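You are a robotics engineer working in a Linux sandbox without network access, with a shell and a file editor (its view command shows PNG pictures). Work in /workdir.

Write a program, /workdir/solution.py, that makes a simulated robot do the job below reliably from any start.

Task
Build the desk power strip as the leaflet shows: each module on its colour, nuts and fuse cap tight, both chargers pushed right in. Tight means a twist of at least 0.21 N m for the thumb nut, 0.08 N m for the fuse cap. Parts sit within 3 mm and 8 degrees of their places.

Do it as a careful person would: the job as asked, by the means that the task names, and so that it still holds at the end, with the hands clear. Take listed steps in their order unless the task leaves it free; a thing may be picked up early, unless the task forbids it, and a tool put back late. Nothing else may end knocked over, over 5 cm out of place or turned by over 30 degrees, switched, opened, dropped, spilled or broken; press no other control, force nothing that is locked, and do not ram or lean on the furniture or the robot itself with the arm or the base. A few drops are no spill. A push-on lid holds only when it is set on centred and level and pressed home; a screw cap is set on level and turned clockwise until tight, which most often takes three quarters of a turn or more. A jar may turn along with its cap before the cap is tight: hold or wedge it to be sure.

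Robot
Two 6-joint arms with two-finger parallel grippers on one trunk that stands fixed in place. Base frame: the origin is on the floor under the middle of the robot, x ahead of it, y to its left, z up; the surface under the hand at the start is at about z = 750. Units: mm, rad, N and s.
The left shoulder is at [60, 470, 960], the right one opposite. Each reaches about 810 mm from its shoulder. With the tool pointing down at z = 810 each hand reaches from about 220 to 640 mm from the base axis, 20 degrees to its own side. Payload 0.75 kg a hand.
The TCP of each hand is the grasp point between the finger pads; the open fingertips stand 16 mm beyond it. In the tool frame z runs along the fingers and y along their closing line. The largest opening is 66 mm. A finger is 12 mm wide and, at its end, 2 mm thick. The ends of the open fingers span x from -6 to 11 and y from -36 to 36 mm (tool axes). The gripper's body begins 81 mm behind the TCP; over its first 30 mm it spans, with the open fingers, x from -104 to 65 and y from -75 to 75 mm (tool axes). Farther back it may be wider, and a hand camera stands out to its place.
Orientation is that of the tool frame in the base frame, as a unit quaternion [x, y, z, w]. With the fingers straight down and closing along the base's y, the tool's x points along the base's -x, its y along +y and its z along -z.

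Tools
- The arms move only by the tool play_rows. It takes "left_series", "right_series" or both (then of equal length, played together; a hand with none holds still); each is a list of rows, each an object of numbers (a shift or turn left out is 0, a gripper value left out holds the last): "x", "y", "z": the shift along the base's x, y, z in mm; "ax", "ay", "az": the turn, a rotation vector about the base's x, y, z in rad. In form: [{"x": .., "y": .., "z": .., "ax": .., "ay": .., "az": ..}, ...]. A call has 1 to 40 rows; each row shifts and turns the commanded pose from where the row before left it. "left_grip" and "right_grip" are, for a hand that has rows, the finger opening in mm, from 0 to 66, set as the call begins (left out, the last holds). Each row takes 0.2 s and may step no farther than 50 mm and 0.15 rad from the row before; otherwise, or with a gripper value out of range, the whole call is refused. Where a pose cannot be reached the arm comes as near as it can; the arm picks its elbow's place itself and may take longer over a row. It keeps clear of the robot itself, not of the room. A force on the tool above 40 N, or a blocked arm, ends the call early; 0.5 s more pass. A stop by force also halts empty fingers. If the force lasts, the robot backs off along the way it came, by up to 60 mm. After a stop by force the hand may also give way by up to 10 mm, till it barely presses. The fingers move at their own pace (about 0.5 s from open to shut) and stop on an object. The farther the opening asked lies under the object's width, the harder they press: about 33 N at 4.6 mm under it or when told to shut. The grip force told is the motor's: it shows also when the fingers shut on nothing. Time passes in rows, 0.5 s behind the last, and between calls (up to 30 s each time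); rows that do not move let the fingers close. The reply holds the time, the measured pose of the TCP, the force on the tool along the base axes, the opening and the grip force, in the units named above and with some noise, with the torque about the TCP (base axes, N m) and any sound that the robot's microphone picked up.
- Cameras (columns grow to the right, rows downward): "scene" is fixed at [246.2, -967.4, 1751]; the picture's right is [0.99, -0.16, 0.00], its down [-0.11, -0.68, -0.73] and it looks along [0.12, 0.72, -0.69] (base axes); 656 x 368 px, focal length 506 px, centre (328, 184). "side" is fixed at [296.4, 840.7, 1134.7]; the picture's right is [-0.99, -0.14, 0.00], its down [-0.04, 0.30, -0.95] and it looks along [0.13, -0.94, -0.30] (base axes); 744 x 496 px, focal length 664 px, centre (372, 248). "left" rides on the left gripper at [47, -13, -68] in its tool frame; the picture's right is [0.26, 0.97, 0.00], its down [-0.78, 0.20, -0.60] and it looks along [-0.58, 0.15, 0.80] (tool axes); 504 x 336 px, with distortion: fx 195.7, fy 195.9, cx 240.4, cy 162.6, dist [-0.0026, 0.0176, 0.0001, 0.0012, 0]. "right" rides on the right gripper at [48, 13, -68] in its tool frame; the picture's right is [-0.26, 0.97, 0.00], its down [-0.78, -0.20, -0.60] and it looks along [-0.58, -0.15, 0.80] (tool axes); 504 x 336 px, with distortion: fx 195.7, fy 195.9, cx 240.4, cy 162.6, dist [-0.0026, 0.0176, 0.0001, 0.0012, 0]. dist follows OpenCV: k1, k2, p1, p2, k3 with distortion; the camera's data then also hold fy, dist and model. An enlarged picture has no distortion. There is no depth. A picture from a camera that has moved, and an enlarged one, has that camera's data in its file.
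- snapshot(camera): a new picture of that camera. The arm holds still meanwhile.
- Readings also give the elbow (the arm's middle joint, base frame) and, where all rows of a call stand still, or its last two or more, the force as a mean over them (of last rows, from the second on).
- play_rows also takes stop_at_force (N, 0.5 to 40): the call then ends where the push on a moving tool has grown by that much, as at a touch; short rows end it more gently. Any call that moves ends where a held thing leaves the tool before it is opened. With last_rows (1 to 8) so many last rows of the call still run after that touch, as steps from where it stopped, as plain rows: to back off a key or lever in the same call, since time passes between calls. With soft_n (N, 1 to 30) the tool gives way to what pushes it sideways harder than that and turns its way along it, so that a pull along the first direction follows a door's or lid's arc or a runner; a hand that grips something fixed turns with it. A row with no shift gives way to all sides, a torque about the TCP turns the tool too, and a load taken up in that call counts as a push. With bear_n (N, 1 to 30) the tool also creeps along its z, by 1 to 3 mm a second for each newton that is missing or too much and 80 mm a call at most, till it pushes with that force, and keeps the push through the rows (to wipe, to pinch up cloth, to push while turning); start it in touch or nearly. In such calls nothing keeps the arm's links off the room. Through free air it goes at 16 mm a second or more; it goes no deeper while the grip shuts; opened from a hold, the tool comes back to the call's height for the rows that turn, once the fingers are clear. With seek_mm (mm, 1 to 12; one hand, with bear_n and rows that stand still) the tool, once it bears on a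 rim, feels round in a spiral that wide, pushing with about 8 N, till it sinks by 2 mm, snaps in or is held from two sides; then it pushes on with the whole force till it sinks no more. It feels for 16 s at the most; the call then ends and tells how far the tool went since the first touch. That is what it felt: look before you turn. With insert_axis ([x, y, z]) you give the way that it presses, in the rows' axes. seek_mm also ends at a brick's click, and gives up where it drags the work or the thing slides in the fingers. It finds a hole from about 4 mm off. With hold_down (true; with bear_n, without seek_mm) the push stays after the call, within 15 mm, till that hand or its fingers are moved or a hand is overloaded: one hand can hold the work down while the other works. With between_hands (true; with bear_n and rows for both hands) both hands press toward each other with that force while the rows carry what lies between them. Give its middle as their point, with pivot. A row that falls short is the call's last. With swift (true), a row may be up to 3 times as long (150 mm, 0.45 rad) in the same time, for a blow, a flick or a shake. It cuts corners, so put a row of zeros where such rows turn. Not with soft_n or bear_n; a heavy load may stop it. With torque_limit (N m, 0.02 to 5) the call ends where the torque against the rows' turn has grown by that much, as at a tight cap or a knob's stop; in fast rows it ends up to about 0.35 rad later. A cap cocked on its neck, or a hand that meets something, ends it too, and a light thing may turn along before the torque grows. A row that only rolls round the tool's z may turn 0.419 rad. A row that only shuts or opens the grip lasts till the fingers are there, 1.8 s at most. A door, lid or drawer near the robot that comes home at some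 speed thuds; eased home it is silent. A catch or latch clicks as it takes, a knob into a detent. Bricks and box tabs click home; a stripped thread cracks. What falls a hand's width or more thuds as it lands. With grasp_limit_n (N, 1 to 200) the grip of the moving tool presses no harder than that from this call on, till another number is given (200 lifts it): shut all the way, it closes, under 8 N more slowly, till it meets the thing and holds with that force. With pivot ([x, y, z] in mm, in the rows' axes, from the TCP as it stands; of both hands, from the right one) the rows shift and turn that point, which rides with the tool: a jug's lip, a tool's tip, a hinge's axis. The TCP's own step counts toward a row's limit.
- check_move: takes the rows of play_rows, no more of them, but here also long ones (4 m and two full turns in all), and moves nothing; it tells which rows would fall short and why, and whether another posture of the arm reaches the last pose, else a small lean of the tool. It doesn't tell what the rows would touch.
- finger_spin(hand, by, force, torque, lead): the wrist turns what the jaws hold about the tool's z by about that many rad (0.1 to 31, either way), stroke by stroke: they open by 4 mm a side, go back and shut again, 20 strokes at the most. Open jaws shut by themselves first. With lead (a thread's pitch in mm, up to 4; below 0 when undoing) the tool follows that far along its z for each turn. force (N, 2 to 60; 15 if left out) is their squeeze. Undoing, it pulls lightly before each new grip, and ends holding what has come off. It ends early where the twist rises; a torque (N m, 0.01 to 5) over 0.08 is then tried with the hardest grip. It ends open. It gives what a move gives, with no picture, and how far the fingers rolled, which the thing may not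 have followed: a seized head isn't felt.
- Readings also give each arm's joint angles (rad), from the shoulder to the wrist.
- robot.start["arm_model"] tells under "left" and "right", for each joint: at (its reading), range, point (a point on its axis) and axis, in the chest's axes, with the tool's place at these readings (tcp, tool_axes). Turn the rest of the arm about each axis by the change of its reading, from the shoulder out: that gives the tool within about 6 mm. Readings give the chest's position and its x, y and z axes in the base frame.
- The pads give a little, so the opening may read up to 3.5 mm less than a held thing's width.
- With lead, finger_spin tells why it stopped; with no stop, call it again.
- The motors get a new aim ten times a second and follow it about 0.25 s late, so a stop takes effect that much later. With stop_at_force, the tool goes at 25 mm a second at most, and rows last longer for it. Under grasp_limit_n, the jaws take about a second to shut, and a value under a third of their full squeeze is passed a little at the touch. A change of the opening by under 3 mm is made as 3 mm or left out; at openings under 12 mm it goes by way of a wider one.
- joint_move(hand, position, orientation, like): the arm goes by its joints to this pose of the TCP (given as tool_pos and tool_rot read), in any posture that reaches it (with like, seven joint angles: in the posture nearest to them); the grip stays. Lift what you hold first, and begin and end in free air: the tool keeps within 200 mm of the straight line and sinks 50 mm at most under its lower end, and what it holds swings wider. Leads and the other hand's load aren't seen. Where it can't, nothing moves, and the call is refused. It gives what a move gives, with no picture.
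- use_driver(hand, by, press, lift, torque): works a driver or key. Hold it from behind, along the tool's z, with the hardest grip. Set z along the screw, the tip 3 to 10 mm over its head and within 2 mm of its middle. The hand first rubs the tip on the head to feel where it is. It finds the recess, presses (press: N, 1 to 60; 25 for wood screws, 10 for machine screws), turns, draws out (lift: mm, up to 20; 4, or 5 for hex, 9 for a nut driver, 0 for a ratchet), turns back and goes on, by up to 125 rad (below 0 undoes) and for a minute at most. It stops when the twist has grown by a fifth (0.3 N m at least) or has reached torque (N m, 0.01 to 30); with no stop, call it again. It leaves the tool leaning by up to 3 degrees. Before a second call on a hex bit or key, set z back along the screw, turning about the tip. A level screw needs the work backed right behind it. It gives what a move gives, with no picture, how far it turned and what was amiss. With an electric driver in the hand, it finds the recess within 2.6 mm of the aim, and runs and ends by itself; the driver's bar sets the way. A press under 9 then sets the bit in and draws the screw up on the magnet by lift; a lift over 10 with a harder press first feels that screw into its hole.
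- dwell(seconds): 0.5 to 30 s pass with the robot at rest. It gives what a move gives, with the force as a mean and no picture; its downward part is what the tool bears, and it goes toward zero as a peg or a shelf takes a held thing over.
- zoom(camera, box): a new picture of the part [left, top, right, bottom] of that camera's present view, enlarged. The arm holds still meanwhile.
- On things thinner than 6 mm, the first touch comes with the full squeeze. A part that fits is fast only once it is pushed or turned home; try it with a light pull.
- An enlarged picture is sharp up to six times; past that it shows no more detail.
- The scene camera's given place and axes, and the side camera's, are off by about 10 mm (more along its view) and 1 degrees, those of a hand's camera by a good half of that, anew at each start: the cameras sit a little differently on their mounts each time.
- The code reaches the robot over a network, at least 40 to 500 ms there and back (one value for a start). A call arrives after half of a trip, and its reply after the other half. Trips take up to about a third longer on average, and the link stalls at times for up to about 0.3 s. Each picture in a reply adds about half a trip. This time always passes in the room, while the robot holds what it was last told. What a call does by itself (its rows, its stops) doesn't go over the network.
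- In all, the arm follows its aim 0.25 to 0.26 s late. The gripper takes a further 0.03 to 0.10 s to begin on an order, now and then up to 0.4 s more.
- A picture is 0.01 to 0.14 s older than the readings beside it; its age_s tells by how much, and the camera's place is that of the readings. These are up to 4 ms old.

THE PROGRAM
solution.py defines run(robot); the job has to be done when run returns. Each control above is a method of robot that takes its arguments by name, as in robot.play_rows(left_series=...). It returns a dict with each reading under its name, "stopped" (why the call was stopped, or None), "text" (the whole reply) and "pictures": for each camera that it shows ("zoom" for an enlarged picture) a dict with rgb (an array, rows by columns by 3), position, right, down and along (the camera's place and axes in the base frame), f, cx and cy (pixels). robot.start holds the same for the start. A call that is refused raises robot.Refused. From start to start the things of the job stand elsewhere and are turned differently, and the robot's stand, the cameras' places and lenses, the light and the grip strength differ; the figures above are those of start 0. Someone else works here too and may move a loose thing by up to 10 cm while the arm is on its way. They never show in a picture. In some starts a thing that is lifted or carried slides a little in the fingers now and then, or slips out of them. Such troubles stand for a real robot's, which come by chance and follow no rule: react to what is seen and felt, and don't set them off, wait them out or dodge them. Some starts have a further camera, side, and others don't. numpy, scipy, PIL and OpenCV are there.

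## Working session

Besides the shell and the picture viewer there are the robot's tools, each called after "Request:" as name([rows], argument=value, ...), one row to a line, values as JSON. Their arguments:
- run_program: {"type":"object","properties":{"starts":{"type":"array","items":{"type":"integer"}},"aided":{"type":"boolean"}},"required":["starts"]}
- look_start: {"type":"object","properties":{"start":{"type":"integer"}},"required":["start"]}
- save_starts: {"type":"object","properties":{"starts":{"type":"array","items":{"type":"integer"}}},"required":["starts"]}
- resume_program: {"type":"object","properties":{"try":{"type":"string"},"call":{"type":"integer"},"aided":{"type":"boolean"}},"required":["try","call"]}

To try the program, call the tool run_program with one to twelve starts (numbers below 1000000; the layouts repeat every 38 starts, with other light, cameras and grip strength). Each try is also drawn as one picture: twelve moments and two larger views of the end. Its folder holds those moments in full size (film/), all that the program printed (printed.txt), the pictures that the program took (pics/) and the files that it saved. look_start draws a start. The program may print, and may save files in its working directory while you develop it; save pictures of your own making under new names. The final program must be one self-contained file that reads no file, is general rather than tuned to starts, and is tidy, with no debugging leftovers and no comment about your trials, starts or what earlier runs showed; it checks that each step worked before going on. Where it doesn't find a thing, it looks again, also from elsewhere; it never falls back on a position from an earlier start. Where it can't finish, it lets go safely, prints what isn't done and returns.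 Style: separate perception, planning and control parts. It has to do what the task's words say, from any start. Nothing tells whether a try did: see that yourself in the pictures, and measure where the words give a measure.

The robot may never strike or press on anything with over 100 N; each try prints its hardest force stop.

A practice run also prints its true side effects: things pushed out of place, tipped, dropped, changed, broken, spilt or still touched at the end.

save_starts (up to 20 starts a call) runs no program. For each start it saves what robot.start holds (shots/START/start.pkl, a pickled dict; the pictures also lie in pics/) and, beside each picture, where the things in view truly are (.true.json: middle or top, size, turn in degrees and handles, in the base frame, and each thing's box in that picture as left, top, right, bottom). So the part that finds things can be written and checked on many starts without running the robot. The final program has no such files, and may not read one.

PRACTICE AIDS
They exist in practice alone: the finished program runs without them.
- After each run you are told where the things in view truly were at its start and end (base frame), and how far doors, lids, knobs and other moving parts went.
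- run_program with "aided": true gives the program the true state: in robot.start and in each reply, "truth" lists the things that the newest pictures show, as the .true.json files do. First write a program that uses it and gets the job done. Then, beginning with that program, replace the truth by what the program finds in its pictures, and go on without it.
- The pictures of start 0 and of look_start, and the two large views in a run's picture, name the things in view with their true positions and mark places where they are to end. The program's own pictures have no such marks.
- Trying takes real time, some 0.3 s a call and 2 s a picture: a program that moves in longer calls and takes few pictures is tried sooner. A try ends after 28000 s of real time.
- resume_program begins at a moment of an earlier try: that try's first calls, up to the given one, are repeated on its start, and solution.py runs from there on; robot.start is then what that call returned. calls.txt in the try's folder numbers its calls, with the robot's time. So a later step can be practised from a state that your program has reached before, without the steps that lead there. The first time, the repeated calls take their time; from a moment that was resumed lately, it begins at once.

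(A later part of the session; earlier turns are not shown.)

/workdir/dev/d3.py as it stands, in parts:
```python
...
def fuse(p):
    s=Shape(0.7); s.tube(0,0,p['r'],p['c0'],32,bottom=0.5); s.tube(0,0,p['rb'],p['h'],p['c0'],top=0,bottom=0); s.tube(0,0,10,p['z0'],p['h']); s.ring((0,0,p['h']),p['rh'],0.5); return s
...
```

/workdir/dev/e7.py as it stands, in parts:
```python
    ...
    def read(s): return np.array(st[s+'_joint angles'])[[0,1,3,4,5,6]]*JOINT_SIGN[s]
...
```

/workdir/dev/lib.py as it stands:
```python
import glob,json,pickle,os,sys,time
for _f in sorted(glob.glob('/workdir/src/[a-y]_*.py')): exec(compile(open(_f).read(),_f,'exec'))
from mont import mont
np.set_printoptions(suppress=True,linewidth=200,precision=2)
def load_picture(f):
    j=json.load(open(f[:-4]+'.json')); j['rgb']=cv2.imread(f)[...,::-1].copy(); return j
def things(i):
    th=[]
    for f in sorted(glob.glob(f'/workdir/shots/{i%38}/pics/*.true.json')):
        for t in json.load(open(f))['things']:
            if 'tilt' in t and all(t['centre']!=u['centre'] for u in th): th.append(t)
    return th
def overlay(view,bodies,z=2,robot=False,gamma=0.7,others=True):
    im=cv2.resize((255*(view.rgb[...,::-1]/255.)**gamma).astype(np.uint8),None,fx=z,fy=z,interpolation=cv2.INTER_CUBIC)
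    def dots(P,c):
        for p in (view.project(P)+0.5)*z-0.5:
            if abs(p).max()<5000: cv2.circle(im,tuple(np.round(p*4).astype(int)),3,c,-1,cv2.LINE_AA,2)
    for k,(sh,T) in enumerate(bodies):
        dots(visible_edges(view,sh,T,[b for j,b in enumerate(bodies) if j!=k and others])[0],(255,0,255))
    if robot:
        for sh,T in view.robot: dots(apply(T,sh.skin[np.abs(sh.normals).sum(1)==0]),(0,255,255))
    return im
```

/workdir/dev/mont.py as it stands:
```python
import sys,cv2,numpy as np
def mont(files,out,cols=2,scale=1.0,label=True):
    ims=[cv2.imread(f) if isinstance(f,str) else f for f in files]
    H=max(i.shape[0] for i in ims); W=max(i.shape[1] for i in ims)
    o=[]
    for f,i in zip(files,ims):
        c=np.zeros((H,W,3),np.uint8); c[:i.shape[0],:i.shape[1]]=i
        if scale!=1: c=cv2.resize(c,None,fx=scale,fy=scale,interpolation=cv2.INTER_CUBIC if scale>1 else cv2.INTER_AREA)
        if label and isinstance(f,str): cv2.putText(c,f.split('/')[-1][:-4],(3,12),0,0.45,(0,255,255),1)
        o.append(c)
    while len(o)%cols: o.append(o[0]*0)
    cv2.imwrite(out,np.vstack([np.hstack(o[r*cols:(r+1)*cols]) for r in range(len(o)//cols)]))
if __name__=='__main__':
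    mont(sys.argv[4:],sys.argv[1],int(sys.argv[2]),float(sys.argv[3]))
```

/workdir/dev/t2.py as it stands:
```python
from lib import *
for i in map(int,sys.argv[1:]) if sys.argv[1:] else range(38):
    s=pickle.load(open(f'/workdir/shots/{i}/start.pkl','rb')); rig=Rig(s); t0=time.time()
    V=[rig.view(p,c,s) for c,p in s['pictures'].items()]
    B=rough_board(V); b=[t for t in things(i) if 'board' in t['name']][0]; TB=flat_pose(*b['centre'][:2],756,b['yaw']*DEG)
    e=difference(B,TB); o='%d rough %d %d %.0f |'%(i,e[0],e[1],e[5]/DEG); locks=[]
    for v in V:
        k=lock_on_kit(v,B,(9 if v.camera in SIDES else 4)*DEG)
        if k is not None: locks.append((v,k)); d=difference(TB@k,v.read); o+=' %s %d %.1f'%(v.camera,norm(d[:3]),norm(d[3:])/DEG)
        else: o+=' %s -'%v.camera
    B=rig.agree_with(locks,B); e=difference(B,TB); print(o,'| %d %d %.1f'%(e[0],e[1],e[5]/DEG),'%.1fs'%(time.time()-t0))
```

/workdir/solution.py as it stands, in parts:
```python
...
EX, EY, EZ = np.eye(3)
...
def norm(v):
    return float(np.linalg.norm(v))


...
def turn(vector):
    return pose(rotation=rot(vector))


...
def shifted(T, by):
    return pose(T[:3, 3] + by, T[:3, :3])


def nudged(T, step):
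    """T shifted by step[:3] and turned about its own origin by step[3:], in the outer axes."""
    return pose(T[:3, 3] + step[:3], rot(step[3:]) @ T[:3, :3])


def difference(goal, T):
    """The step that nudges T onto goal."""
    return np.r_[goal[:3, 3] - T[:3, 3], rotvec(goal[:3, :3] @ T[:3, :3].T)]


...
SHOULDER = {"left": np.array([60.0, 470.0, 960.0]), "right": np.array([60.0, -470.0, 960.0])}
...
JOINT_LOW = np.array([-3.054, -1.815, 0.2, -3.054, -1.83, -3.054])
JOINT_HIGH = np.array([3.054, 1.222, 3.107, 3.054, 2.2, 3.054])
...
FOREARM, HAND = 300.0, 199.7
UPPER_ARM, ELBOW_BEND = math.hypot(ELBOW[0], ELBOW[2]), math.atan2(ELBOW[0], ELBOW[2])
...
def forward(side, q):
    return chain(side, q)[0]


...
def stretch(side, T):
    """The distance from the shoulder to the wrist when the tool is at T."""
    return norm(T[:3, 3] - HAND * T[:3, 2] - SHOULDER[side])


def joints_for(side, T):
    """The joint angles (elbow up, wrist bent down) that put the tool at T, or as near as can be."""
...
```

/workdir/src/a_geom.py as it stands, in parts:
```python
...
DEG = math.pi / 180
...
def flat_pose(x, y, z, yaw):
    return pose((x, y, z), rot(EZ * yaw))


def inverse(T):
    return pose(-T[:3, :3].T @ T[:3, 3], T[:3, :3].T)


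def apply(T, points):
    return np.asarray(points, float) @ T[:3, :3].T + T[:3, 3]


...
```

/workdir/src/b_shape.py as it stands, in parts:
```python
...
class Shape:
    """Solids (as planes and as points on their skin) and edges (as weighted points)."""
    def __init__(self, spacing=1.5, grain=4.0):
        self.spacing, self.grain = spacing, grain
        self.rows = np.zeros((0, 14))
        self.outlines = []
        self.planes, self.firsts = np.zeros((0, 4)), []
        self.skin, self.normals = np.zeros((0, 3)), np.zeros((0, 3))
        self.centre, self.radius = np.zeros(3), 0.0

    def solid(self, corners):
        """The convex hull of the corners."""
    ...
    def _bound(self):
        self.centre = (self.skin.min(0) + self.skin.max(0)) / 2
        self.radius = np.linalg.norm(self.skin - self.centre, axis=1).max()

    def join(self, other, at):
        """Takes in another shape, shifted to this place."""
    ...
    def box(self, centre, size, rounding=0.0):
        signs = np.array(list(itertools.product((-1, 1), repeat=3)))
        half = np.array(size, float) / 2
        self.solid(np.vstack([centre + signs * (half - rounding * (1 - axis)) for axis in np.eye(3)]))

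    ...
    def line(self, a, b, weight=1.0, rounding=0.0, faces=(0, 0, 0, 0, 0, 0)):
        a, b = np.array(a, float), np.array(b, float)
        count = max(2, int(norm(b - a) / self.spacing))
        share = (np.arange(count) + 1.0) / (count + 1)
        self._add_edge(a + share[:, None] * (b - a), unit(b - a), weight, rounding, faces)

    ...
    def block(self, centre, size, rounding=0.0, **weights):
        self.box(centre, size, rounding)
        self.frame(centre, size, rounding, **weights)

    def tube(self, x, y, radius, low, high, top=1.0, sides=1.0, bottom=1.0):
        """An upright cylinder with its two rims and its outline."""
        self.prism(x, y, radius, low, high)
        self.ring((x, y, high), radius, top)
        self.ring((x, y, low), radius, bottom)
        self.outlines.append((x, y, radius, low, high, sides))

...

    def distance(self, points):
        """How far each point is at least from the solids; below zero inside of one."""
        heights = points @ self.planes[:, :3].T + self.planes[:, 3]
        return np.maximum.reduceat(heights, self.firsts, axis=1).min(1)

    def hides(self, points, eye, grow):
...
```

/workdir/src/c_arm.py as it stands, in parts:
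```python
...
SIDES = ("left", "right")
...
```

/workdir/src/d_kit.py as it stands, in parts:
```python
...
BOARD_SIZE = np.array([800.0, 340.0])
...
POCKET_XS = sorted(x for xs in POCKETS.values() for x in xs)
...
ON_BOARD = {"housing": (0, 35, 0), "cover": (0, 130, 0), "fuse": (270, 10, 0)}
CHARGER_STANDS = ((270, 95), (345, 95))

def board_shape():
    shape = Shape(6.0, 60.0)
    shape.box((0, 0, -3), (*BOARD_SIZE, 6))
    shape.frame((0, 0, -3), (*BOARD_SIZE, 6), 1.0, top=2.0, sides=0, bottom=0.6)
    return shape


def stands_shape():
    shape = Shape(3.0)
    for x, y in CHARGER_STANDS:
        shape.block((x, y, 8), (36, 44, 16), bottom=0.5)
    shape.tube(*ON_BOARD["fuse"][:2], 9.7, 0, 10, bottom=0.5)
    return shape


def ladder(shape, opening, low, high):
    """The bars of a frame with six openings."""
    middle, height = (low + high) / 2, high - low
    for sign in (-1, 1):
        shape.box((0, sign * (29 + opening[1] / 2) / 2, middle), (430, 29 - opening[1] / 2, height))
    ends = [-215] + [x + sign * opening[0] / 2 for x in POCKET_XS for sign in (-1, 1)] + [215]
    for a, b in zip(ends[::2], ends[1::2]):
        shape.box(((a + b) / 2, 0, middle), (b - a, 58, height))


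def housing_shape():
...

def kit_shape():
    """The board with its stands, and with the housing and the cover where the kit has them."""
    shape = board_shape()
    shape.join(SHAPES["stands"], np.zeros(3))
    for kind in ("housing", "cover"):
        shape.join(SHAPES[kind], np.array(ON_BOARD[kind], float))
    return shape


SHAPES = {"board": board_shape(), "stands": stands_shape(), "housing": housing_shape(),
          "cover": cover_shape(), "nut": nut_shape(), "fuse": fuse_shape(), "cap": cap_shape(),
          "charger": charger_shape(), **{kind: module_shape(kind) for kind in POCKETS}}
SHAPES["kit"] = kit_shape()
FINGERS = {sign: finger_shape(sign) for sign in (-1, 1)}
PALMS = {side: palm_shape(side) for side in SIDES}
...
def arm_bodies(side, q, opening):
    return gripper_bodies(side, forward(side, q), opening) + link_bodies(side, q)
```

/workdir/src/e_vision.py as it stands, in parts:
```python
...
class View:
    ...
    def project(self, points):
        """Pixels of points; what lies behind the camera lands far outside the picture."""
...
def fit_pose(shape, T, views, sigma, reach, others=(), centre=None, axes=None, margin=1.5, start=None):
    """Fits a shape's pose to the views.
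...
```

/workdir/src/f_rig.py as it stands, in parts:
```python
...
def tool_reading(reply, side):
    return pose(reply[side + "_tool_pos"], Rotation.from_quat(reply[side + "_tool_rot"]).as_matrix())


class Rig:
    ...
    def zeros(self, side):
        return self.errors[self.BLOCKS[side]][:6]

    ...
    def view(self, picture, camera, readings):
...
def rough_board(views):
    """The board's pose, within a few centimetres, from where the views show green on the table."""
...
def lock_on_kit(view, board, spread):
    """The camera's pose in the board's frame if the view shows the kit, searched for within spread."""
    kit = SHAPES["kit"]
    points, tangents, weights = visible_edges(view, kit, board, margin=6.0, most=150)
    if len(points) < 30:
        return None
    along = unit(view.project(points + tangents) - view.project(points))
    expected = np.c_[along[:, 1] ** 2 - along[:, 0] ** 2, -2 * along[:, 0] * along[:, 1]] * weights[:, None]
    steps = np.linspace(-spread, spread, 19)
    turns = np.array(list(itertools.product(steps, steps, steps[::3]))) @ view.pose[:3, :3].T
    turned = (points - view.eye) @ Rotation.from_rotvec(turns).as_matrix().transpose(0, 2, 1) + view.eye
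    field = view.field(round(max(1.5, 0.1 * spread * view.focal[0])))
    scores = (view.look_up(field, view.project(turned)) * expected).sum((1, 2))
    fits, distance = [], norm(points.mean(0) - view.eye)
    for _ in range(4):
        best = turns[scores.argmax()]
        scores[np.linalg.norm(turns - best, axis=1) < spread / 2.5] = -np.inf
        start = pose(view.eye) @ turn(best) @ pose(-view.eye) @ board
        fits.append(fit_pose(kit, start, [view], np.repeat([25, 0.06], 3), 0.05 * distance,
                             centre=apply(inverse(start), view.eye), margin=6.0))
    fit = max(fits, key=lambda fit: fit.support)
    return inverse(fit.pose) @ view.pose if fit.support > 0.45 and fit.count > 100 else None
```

```bash
cd /workdir/dev; export OMP_NUM_THREADS=1; python3 - <<'E'
from lib import *
ims=[]
for i in (19,37):
    s=pickle.load(open(f'/workdir/shots/{i}/start.pkl','rb')); rig=Rig(s)
    V=[rig.view(p,c,s) for c,p in s['pictures'].items()]
    B=rough_board(V); print([t for t in things(i) if t['name'] in('green parts board','strip housing','cover frame')])
    for v in V[:2]:
        k=lock_on_kit(v,B,(9 if v.camera in SIDES else 4)*DEG); v.pose=B@k
        ims.append(overlay(v,[(SHAPES['kit'],B)],1.2,robot=v.camera=='scene'))
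mont(ims,'m.png',2)
E
```

```text
[{'name': 'strip housing', 'centre': [488.0, 8.0, 788.0], 'size': [437.0, 58.0, 64.0], 'yaw': -90.0, 'tilt': 0, 'foot_top_z': [756.0, 820.0], 'box': [-41, 34, 232, 140]}, {'name': 'cover frame', 'centre': [583.0, 4.0, 762.0], 'size': [430.0, 58.0, 12.0], 'yaw': -90.0, 'tilt': 0, 'foot_top_z': [756.0, 768.0], 'box': [-24, 94, 220, 169]}, {'name': 'green parts board', 'centre': [453.0, 4.0, 761.0], 'size': [800.0, 340.0, 22.0], 'yaw': -90.0, 'tilt': 0, 'foot_top_z': [750.0, 772.0], 'box': [-50, -29, 370, 183]}]
[{'name': 'strip housing', 'centre': [489.0, -8.0, 788.0], 'size': [437.0, 58.0, 64.0], 'yaw': -91.0, 'tilt': 0, 'foot_top_z': [756.0, 820.0], 'box': [-23, 74, 221, 168]}, {'name': 'cover frame', 'centre': [598.0, -17.0, 762.0], 'size': [430.0, 58.0, 12.0], 'yaw': -89.0, 'tilt': 0, 'foot_top_z': [756.0, 768.0], 'box': [13, 129, 208, 192]}, {'name': 'green parts board', 'centre': [454.0, -11.0, 761.0], 'size': [800.0, 340.0, 22.0], 'yaw': -91.0, 'tilt': 0, 'foot_top_z': [750.0, 772.0], 'box': [-50, -29, 332, 207]}]
```

View /workdir/dev/m.png

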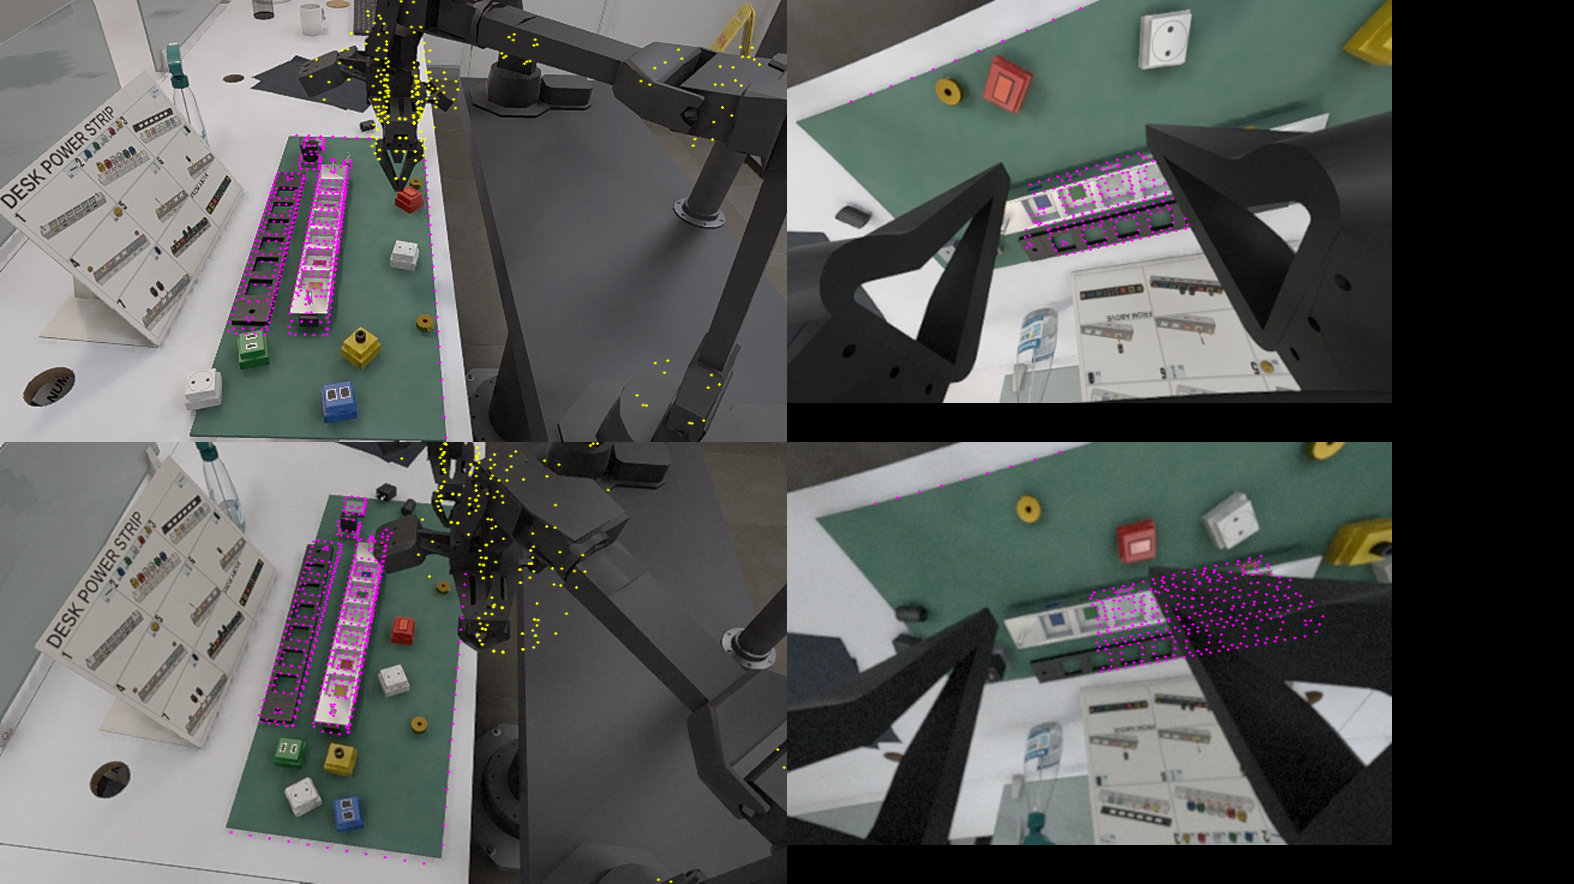

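```bash
cd /workdir/dev; export OMP_NUM_THREADS=1; python3 - <<'E'
from lib import *
for i in range(38):
    th=things(i); b=[t for t in th if 'board' in t['name']][0]; B=inverse(flat_pose(*b['centre'][:2],756,b['yaw']*DEG))
    o=[]
    for n,ref in(('strip housing',(-3.5,35,32)),('cover frame',(0,130,6)),('fuse',(270,10,16))):
        t=[t for t in th if t['name']==n]
        if not t: o.append(n+' missing'); continue
        t=t[0]; d=apply(B,t['centre'])-ref
        if abs(d).max()>3.2 or t['yaw']!=b['yaw'] or t['tilt']: o.append('%s %s %d %d'%(n,d.round(),t['yaw']-b['yaw'],t['tilt']))
    if o: print(i,o)
E
```

```text
9 ['fuse missing']
10 ['fuse missing']
19 ['fuse missing']
25 ['fuse missing']
37 ['cover frame [ 3. 14.  0.] 2 0', 'fuse missing']
```

```bash
cd /workdir
python3 - <<'E'
s=open('src/d_kit.py').read()
a=s.index('def kit_shape'); b=s.index('SHAPES = {')
s=s[:a]+'''def kit_shape():
    """The board with the housing on it."""
    shape = board_shape()
    shape.join(housing_shape(), np.array(ON_BOARD["housing"], float))
    return shape


'''+s[b:]
s=s.replace('SHAPES["kit"] = kit_shape()\n','').replace('"stands": stands_shape(), "housing"','"kit": kit_shape(), "housing"')
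a=s.index('def board_shape'); b=s.index('def ladder')
s=s[:a]+'''def board_shape():
    """The board with the stands of the chargers and the fuse."""
    shape = Shape(6.0, 60.0)
    shape.block((0, 0, -3), (*BOARD_SIZE, 6), 1.0, top=2.0, sides=0, bottom=0.6)
    shape.spacing, shape.grain = 3.0, 8.0
    for x, y in CHARGER_STANDS:
        shape.block((x, y, 8), (36, 44, 16), top=0.7, sides=0.7, bottom=0.4)
    shape.tube(*ON_BOARD["fuse"][:2], 9.7, 0, 10, bottom=0.5)
    return shape


'''+s[b:]
open('src/d_kit.py','w').write(s)
s=open('src/f_rig.py').read()
a=s.index('    fits, distance = [], norm')
s=s[:a]+'''
    def refined(start):
        return fit_pose(kit, start, [view], np.repeat([25, 0.06], 3), 0.05 * norm(points.mean(0) - view.eye),
                        centre=apply(inverse(start), view.eye), margin=6.0)

    fits = []
    for _ in range(3):
        best = turns[scores.argmax()]
        scores[np.linalg.norm(turns - best, axis=1) < spread / 2.5] = -np.inf
        fits.append(refined(pose(view.eye) @ turn(best) @ pose(-view.eye) @ board))
    best = max(fits, key=lambda fit: fit.support).pose
    fits += [refined(best @ pose(sign * (POCKET_XS[1] - POCKET_XS[0]) * EX)) for sign in (-1, 1)]
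    fit = max(fits, key=lambda fit: fit.support)
    return inverse(fit.pose) @ view.pose if fit.support > 0.45 and fit.count > 80 else None
'''
open('src/f_rig.py','w').write(s)
s=open('src/b_shape.py').read()
s=s.replace('''        self.centre, self.radius = np.zeros(3), 0.0
''','''        self.centre, self.half, self.radius = np.zeros(3), np.zeros(3), 0.0
''').replace('''        self.radius = np.linalg''','''        self.half = self.skin.max(0) - self.centre
        self.radius = np.linalg''')
s=s.replace('''    def distance(self, points):
        """How far each point is at least from the solids; below zero inside of one."""
        heights = points @ self.planes[:, :3].T + self.planes[:, 3]
        return np.maximum.reduceat(heights, self.firsts, axis=1).min(1)
''','''    def gap(self, points, enough):
        """How near the points come to the solids (below zero inside of one), up to enough."""
        points = points[(np.abs(points - self.centre) < self.half + enough).all(1)]
        if not len(points):
            return enough
        heights = points @ self.planes[:, :3].T + self.planes[:, 3]
        return min(enough, np.maximum.reduceat(heights, self.firsts, axis=1).min())
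''')
open('src/b_shape.py','w').write(s)
E
cat > src/h_world.py <<'E'


# ======================================================================================
# Planning: the things in the room, and free ways between them.
# ======================================================================================

class Part:
    """A thing of the kit. While it is held, its pose follows from the hand's and the grip."""

    def __init__(self, kind, T=None):
        self.kind, self.shape = kind, SHAPES[kind]
        self.pose = T
        self.fitted = False

    @property
    def body(self):
        return self.shape, self.pose

    @property
    def middle(self):
        return apply(self.pose, self.shape.centre)


def table_shape():
    shape = Shape(grain=2000.0)
    shape.box((0, 100, -56), (3000, 600, 100))
    return shape


def backdrop_shape():
    """The room behind the board, where the leaflet and other things stand (board's frame)."""
    shape = Shape(grain=2000.0)
    shape.solid([(x, y, z) for x in (-1500, 1500) for y, z in ((235, -6), (275, 330), (900, 330), (900, -6))])
    return shape


TABLE, BACKDROP = table_shape(), backdrop_shape()


def clearance(bodies, obstacles, enough=20.0):
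    """How near the bodies come to the obstacles, up to enough. Coarse bodies count as thicker."""
    least = enough
    for obstacle, place in obstacles:
        back = inverse(place)
        for shape, T in bodies:
            within, thicker = back @ T, max(0.0, 0.5 * shape.grain - 4.5)
            outside = np.maximum(np.abs(apply(within, shape.centre) - obstacle.centre) - obstacle.half, 0)
            if norm(outside) - shape.radius - thicker < least:
                least = obstacle.gap(apply(within, shape.skin), least + thicker) - thicker
    return least


MOST_STRETCH, LEAST_STRETCH = 593.0, 230.0


def reachable(side, T, spare=0.0):
    """The joint angles for a pose of the tool, or None if the arm doesn't get there with ease."""
    if not LEAST_STRETCH < stretch(side, T) < MOST_STRETCH - spare:
        return None
    q = joints_for(side, T)
    easy = (q > JOINT_LOW + 0.17).all() and (q < JOINT_HIGH - 0.17).all() and q[4] > 0.25 and abs(q[3]) < 2.0
    return q if easy else None


def drawn_in(side, T, spare=10.0):
    """The pose, shifted level toward the shoulder as far as it takes to be within reach."""
    wrist = T[:3, 3] - HAND * T[:3, 2] - SHOULDER[side]
    most = math.sqrt(max((MOST_STRETCH - spare) ** 2 - wrist[2] ** 2, 1.0))
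    return shifted(T, np.r_[wrist[:2], 0] * min(0.0, most / norm(wrist[:2]) - 1))


def between(a, b, step=10.0, angle=0.06):
    """Poses on the straight way from a (left out) to b."""
    way = difference(b, a)
    count = max(1, math.ceil(norm(way[:3]) / step), math.ceil(norm(way[3:]) / angle))
    return [nudged(a, way * k / count) for k in range(1, count + 1)]


def joint_line(a, b):
    """Joint angles on the way from a (left out) to b, in steps that move the gripper by little."""
    count = max(1, math.ceil(norm((b - a) * (600, 600, 400, 200, 220, 130)) / 22))
    return [a + (b - a) * k / count for k in range(1, count + 1)]


def free_way(side, start, goal, bodies_at, obstacles):
    """Joint angles from start to goal along which the arm and its load keep clear, or None."""
    ends = [(q, clearance(bodies_at(q), obstacles, 22.0)) for q in (start, goal)]
    tools = [forward(side, q) for q in (start, goal)]

    def needed(q):
        here = forward(side, q)
        away = [np.abs(difference(here, tool)) @ (1, 1, 1, 60, 60, 60) for tool in tools]
        return min(18.0, *(room - 1.5 + 0.12 * way for (_, room), way in zip(ends, away)))

    def raised(tool, lift):
        return joints_for(side, drawn_in(side, shifted(tool, lift * EZ)))

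    routes = [[]] + [[raised(tool, lift) for tool in tools] for lift in (40, 90, 160)]
    chance = np.random.default_rng(0)
    for _ in range(40):
        shifts = chance.normal((-60, 0, 100), (70, 80, 50), (2, 3))
        routes.append([joints_for(side, drawn_in(side, shifted(tool, by))) for tool, by in zip(tools, shifts)])
    for route in routes:
        corners = [start] + route + [goal]
        way = [q for a, b in zip(corners, corners[1:]) for q in joint_line(a, b)]
        if all(((q > JOINT_LOW) & (q < JOINT_HIGH)).all() for q in route) and all(
                clearance(bodies_at(q), obstacles, 20.0) >= needed(q) for q in way):
            return way
    return None
E
cat > src/k_hand.py <<'E'


# ======================================================================================
# Control: one arm, moved by its true pose.
# ======================================================================================

class Trouble(Exception):
    """A step did not work."""


class Link:
    """The robot and its latest readings."""

    def __init__(self, robot):
        self.robot = robot
        self.readings = dict(robot.start)

    def call(self, name, **arguments):
        try:
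            reply = getattr(self.robot, name)(**arguments)
        except self.robot.Refused as refusal:
            raise Trouble(f"{name} was refused: {refusal}") from refusal
        self.readings.update((key, value) for key, value in reply.items() if key != "pictures")
        return reply


def as_row(step):
    return dict(zip(("x", "y", "z", "ax", "ay", "az"), map(float, step)))


class Hand:
    """An arm. Its soft joints rest off their aim by a sag, give or take the slack of their friction."""

    SLACK = np.array([2.5, 12.0, 6.0, 1.5, 2.5, 2.0]) * 1e-3

    def __init__(self, side, link, rig):
        self.side, self.link, self.rig = side, link, rig
        self.aim = self.read_joints
        self.sag = np.zeros(6)
        self.load, self.grip, self.grasp = None, None, None

    def reading(self, name):
        return self.link.readings[f"{self.side}_{name}"]

    @property
    def read_joints(self):
        return joints_for(self.side, tool_reading(self.link.readings, self.side))

    @property
    def joints(self):
        return self.read_joints + self.rig.zeros(self.side)

    @property
    def pose(self):
        return forward(self.side, self.joints)

    @property
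    def opening(self):
        return self.reading("opening")

    def bodies(self, q=None):
        """The arm and its load at these joint angles, or as they stand."""
        q = self.joints if q is None else q
        load = [(self.load.shape, forward(self.side, q) @ self.grip)] if self.load else []
        return arm_bodies(self.side, q, self.opening) + load

    def rows(self, way, pace, extra=0.0):
        """The rows that take the joints along the way, each pulled through its slack, and the aims."""
        last = self.joints
        side = np.clip((self.aim - self.read_joints - self.sag) / self.SLACK, -1, 1)
        aims = [self.aim]
        for q in way:
            side = np.clip(side + (q - last) / 0.003, -1, 1)
            last = q
            aims.append(q - self.rig.zeros(self.side) + self.sag + side * self.SLACK + extra)
        aims = np.array(aims)
        aims[:, 2] = np.maximum(aims[:, 2], ELBOW_BEND + 0.15)
        poses = [forward(self.side, aim) for aim in aims]
        steps = np.array([difference(b, a) for a, b in zip(poses, poses[1:])])
        lengths = np.maximum(np.linalg.norm(steps[:, :3], axis=1) / pace, np.linalg.norm(steps[:, 3:], axis=1) / 0.12)
        marks = np.r_[0, np.cumsum(lengths + 1e-9)]
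        count = math.ceil(marks[-1])
        shares = np.arange(1, count + 1) / count
        if count > 3:
            count = math.ceil(1.2 * count)
            shares = np.arange(1, count + 1) / count
            shares = np.interp(shares, (0, 0.15, 0.85, 1), (0, 0.08, 0.92, 1))
        aims = np.array([np.interp(shares * marks[-1], marks, column) for column in aims.T]).T
        poses = poses[:1] + [forward(self.side, aim) for aim in aims]
        return [as_row(difference(b, a)) for a, b in zip(poses, poses[1:])], aims

    def follow(self, way, pace=30.0, touching=False, extra=0.0, **options):
        """Moves the joints along the way. Returns why the robot stopped early, if it did."""
        start = self.joints
        rows, aims = self.rows(way, pace, extra)
        for first in range(0, len(rows), 40):
            reply = self.link.call("play_rows", **{self.side + "_series": rows[first:first + 40]}, **options)
            if reply["stopped"]:
                self.forget_aim()
                return reply["stopped"]
        self.aim = aims[-1]
        if not touching:
            self.learn_sag(way[-1] - (way[-2] if len(way) > 1 else start), way[-1] - start)
        return None

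    def learn_sag(self, last_step, whole_way):
        """In free air, a joint that was driven far rests at the end of its slack, and any within it."""
        lag = self.aim - self.read_joints
        driven = (np.abs(last_step) > 0.006) & (last_step * whole_way > 0)
        self.sag = np.where(driven, lag - np.sign(last_step) * self.SLACK,
                            np.clip(self.sag, lag - self.SLACK, lag + self.SLACK))

    def forget_aim(self):
        """After the robot has moved by itself, its aim is taken to lie where the arm rests."""
        self.aim = self.read_joints + self.sag

    def glide(self, goal, pace=15.0, **options):
        """Moves the tool straight to the goal."""
        return self.follow([joints_for(self.side, T) for T in between(self.pose, goal)], pace, **options)

    def set_opening(self, opening, rests=1, **options):
        rows = [as_row(np.zeros(6))] * rests
        self.link.call("play_rows", **{self.side + "_series": rows, self.side + "_grip": float(opening)}, **options)
E
cat > dev/build.py <<'E'
import glob,sys
src=''.join(open(f).read() for f in sorted(glob.glob('/workdir/src/[a-y]_*.py')))
extra=[open('/workdir/dev/'+f).read() for f in sys.argv[1:]] or [open('/workdir/src/z_run.py').read()]
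open('/workdir/solution.py','w').write(src+''.join(extra))
E
cd dev; python3 t2.py 2 10 19 24 37 36 6
```

```text
2 rough -4 -1 -3 | scene 15 0.9 right 11 5.5 left 11 3.1 side 20 2.3 | 3 0 -0.6 0.7s
10 rough 5 20 0 | scene 12 1.4 right 18 5.1 left 21 5.4 side 8 0.8 | -12 -4 -0.3 0.7s
19 rough -3 56 0 | scene 35 1.5 right 20 4.4 left 8 1.7 side 8 0.6 | -3 4 -0.7 0.7s
24 rough -5 0 -2 | scene 15 0.7 right 13 3.2 left 12 3.6 side 9 0.6 | 5 8 0.1 0.7s
37 rough -4 11 -1 | scene 12 1.3 right 31 4.2 left 6 3.5 side 20 0.5 | -22 -4 -1.7 0.7s
36 rough -5 0 0 | scene 21 0.6 right - left 7 1.6 side 18 0.8 | 0 2 0.6 0.5s
6 rough 0 0 -1 | scene 6 0.4 right - left - side 14 1.2 | 1 -4 0.1 0.4s
```

```bash
cd /workdir/dev; export OMP_NUM_THREADS=1; python3 - <<'E'
from lib import *
R={}
for i in range(38):
    th=things(i); b=[t for t in th if 'board' in t['name']][0]; B=inverse(flat_pose(*b['centre'][:2],756,b['yaw']*DEG))
    seen=set()
    for f in glob.glob(f'/workdir/shots/{i}/pics/*.true.json'):
        for t in json.load(open(f))['things']:
            if t['name'] in('leaflet','spray head','cloth','paper ball') and t['name'] not in seen:
                seen.add(t['name']); R.setdefault(t['name'],[]).append(np.r_[apply(B,t['centre']),t.get('yaw',0)-b['yaw'],t['size']])
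for k,v in R.items(): v=np.array(v); print(k,len(v),v.min(0).round(),v.max(0).round())
print(np.array(R['spray head'])[:,:3].round().tolist())
ims=[]
for i in (0,5,16,21,29,33):
    s=pickle.load(open(f'/workdir/shots/{i}/start.pkl','rb')); rig=Rig(s)
    V=[rig.view(p,c,s) for c,p in s['pictures'].items()]; B=rough_board(V); v=V[3]; k=lock_on_kit(v,B,4*DEG); v.pose=B@k
    im=overlay(v,[],1)
    for x in(-400,-200,0,200,400):
        P=v.project(apply(B,[(x,235,-6),(x,275,330)])); cv2.line(im,tuple(P[0].astype(int)),tuple(P[1].astype(int)),(0,0,255))
    P=v.project(apply(B,[(-400,235,-6),(400,235,-6)])); cv2.line(im,tuple(P[0].astype(int)),tuple(P[1].astype(int)),(0,0,255))
    ims.append(im[100:,:500])
mont(ims,'m.png',3)
E
```

```text
Traceback (most recent call last):
  File "<stdin>", line 9, in <module>
KeyError: 'size'
```

View /workdir/dev/m.png

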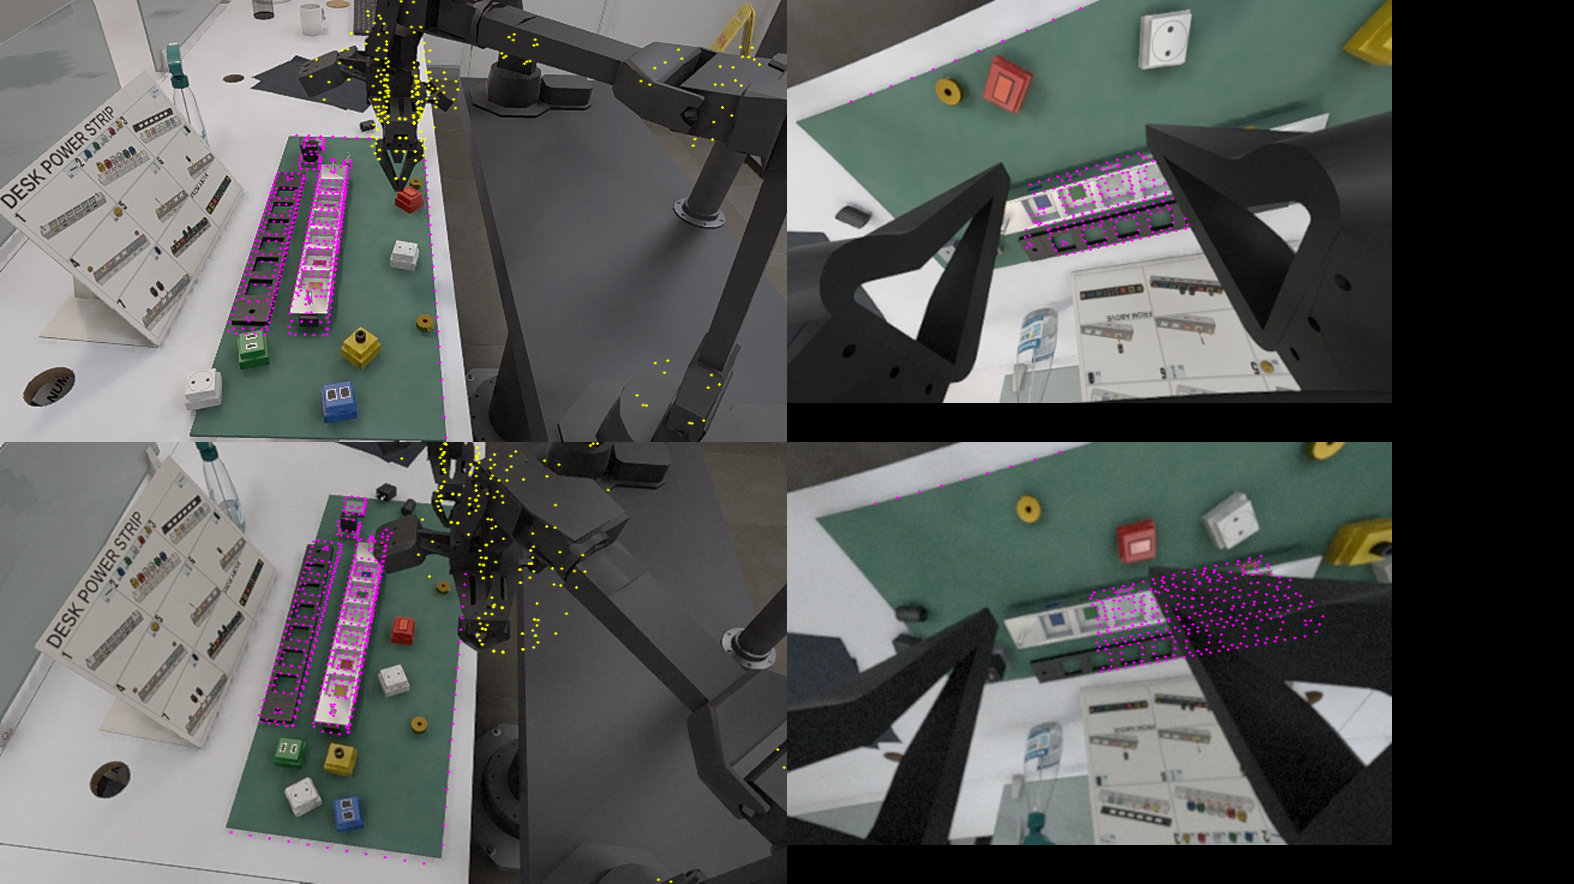

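```bash
cd /workdir/dev; export OMP_NUM_THREADS=1; python3 - <<'E'
from lib import *
R={}
for i in range(38):
    th=things(i); b=[t for t in th if 'board' in t['name']][0]; B=inverse(flat_pose(*b['centre'][:2],756,b['yaw']*DEG))
    seen=set()
    for f in glob.glob(f'/workdir/shots/{i}/pics/*.true.json'):
        for t in json.load(open(f))['things']:
            if t['name'] in('leaflet','spray head','cloth','paper ball') and t['name'] not in seen and 'size' in t:
                seen.add(t['name']); R.setdefault(t['name'],[]).append(np.r_[apply(B,t['centre']),t.get('yaw',0)-b['yaw'],t['size']])
for k,v in R.items(): v=np.array(v); print(k,len(v),v.min(0).round(),v.max(0).round())
if 'spray head' in R: print(np.array(R['spray head'])[:,:3].round().astype(int).tolist())
ims=[]
for i in (0,5,16,21,29,33):
    s=pickle.load(open(f'/workdir/shots/{i}/start.pkl','rb')); rig=Rig(s)
    V=[rig.view(p,c,s) for c,p in s['pictures'].items()]; B=rough_board(V); v=V[3]; k=lock_on_kit(v,B,4*DEG); v.pose=B@k
    im=overlay(v,[],1)
    for x in(-400,-200,0,200,400):
        P=v.project(apply(B,[(x,235,-6),(x,275,330)])); cv2.line(im,tuple(P[0].astype(int)),tuple(P[1].astype(int)),(0,0,255))
    P=v.project(apply(B,[(-400,235,-6),(400,235,-6)])); cv2.line(im,tuple(P[0].astype(int)),tuple(P[1].astype(int)),(0,0,255))
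    ims.append(im[100:,:500])
mont(ims,'m.png',3,0.8)
E
```

```text
leaflet 11 [-95. 303. 127.  -9. 420. 193. 265.] [ -7. 341. 127.   9. 420. 193. 265.]
spray head 1 [276. 361. 128.  19.  94.  34. 244.] [276. 361. 128.  19.  94.  34. 244.]
paper ball 1 [-808.  150.   10.   -1.   48.   51.   33.] [-808.  150.   10.   -1.   48.   51.   33.]
[[276, 361, 128]]
```

View /workdir/dev/m.png

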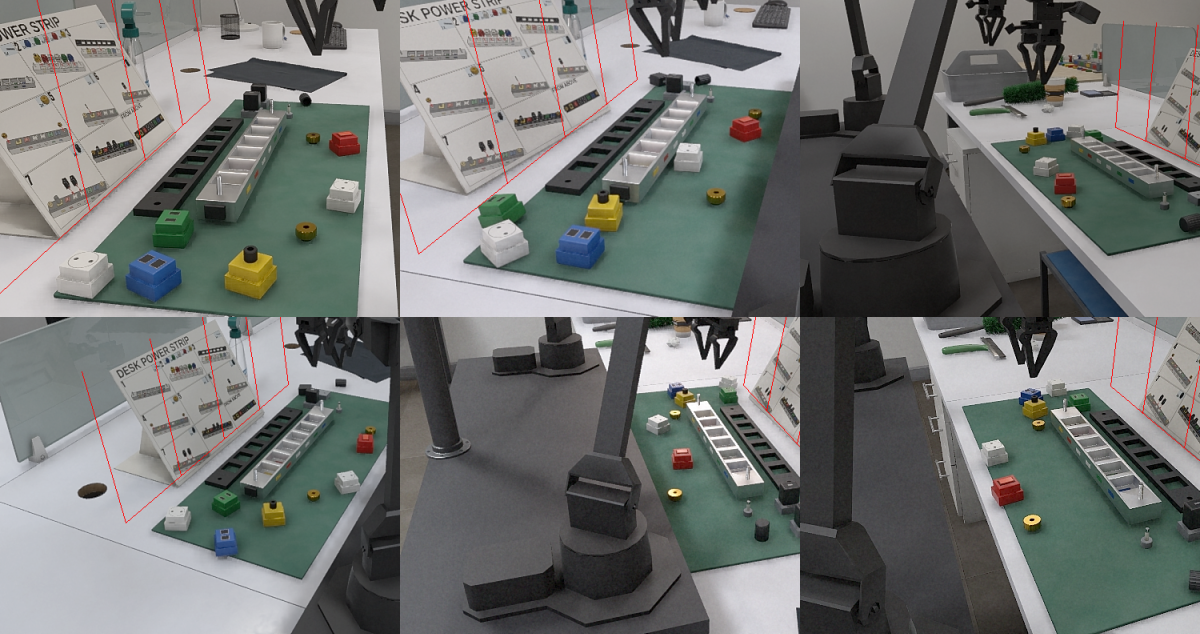

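```bash
cd /workdir/dev; export OMP_NUM_THREADS=1; python3 - <<'E'
from lib import *
ims=[]
for i,c in ((0,'scene'),(5,'side'),(29,'side'),(33,'side'),(19,'scene'),(5,'scene')):
    s=pickle.load(open(f'/workdir/shots/{i}/start.pkl','rb')); rig=Rig(s)
    v=rig.view(s['pictures'][c],c,s); b=[t for t in things(i) if 'board' in t['name']][0]; B=flat_pose(*b['centre'][:2],756,b['yaw']*DEG); v.pose=B@lock_on_kit(v,B,4*DEG)
    im=overlay(v,[],1,gamma=0.55)
    for z,col in((833,(0,0,255)),):
      for x in(-200,100,150,200):
        P=v.project(np.array([(x,y,z) for y in np.arange(-600,601,100)])); 
        for p in P:
            if abs(p).max()<2000: cv2.circle(im,tuple(p.astype(int)),2,col,-1)
    ims.append(im)
mont(ims,'m.png',3,0.7)
E
```

```text
(no output)
```

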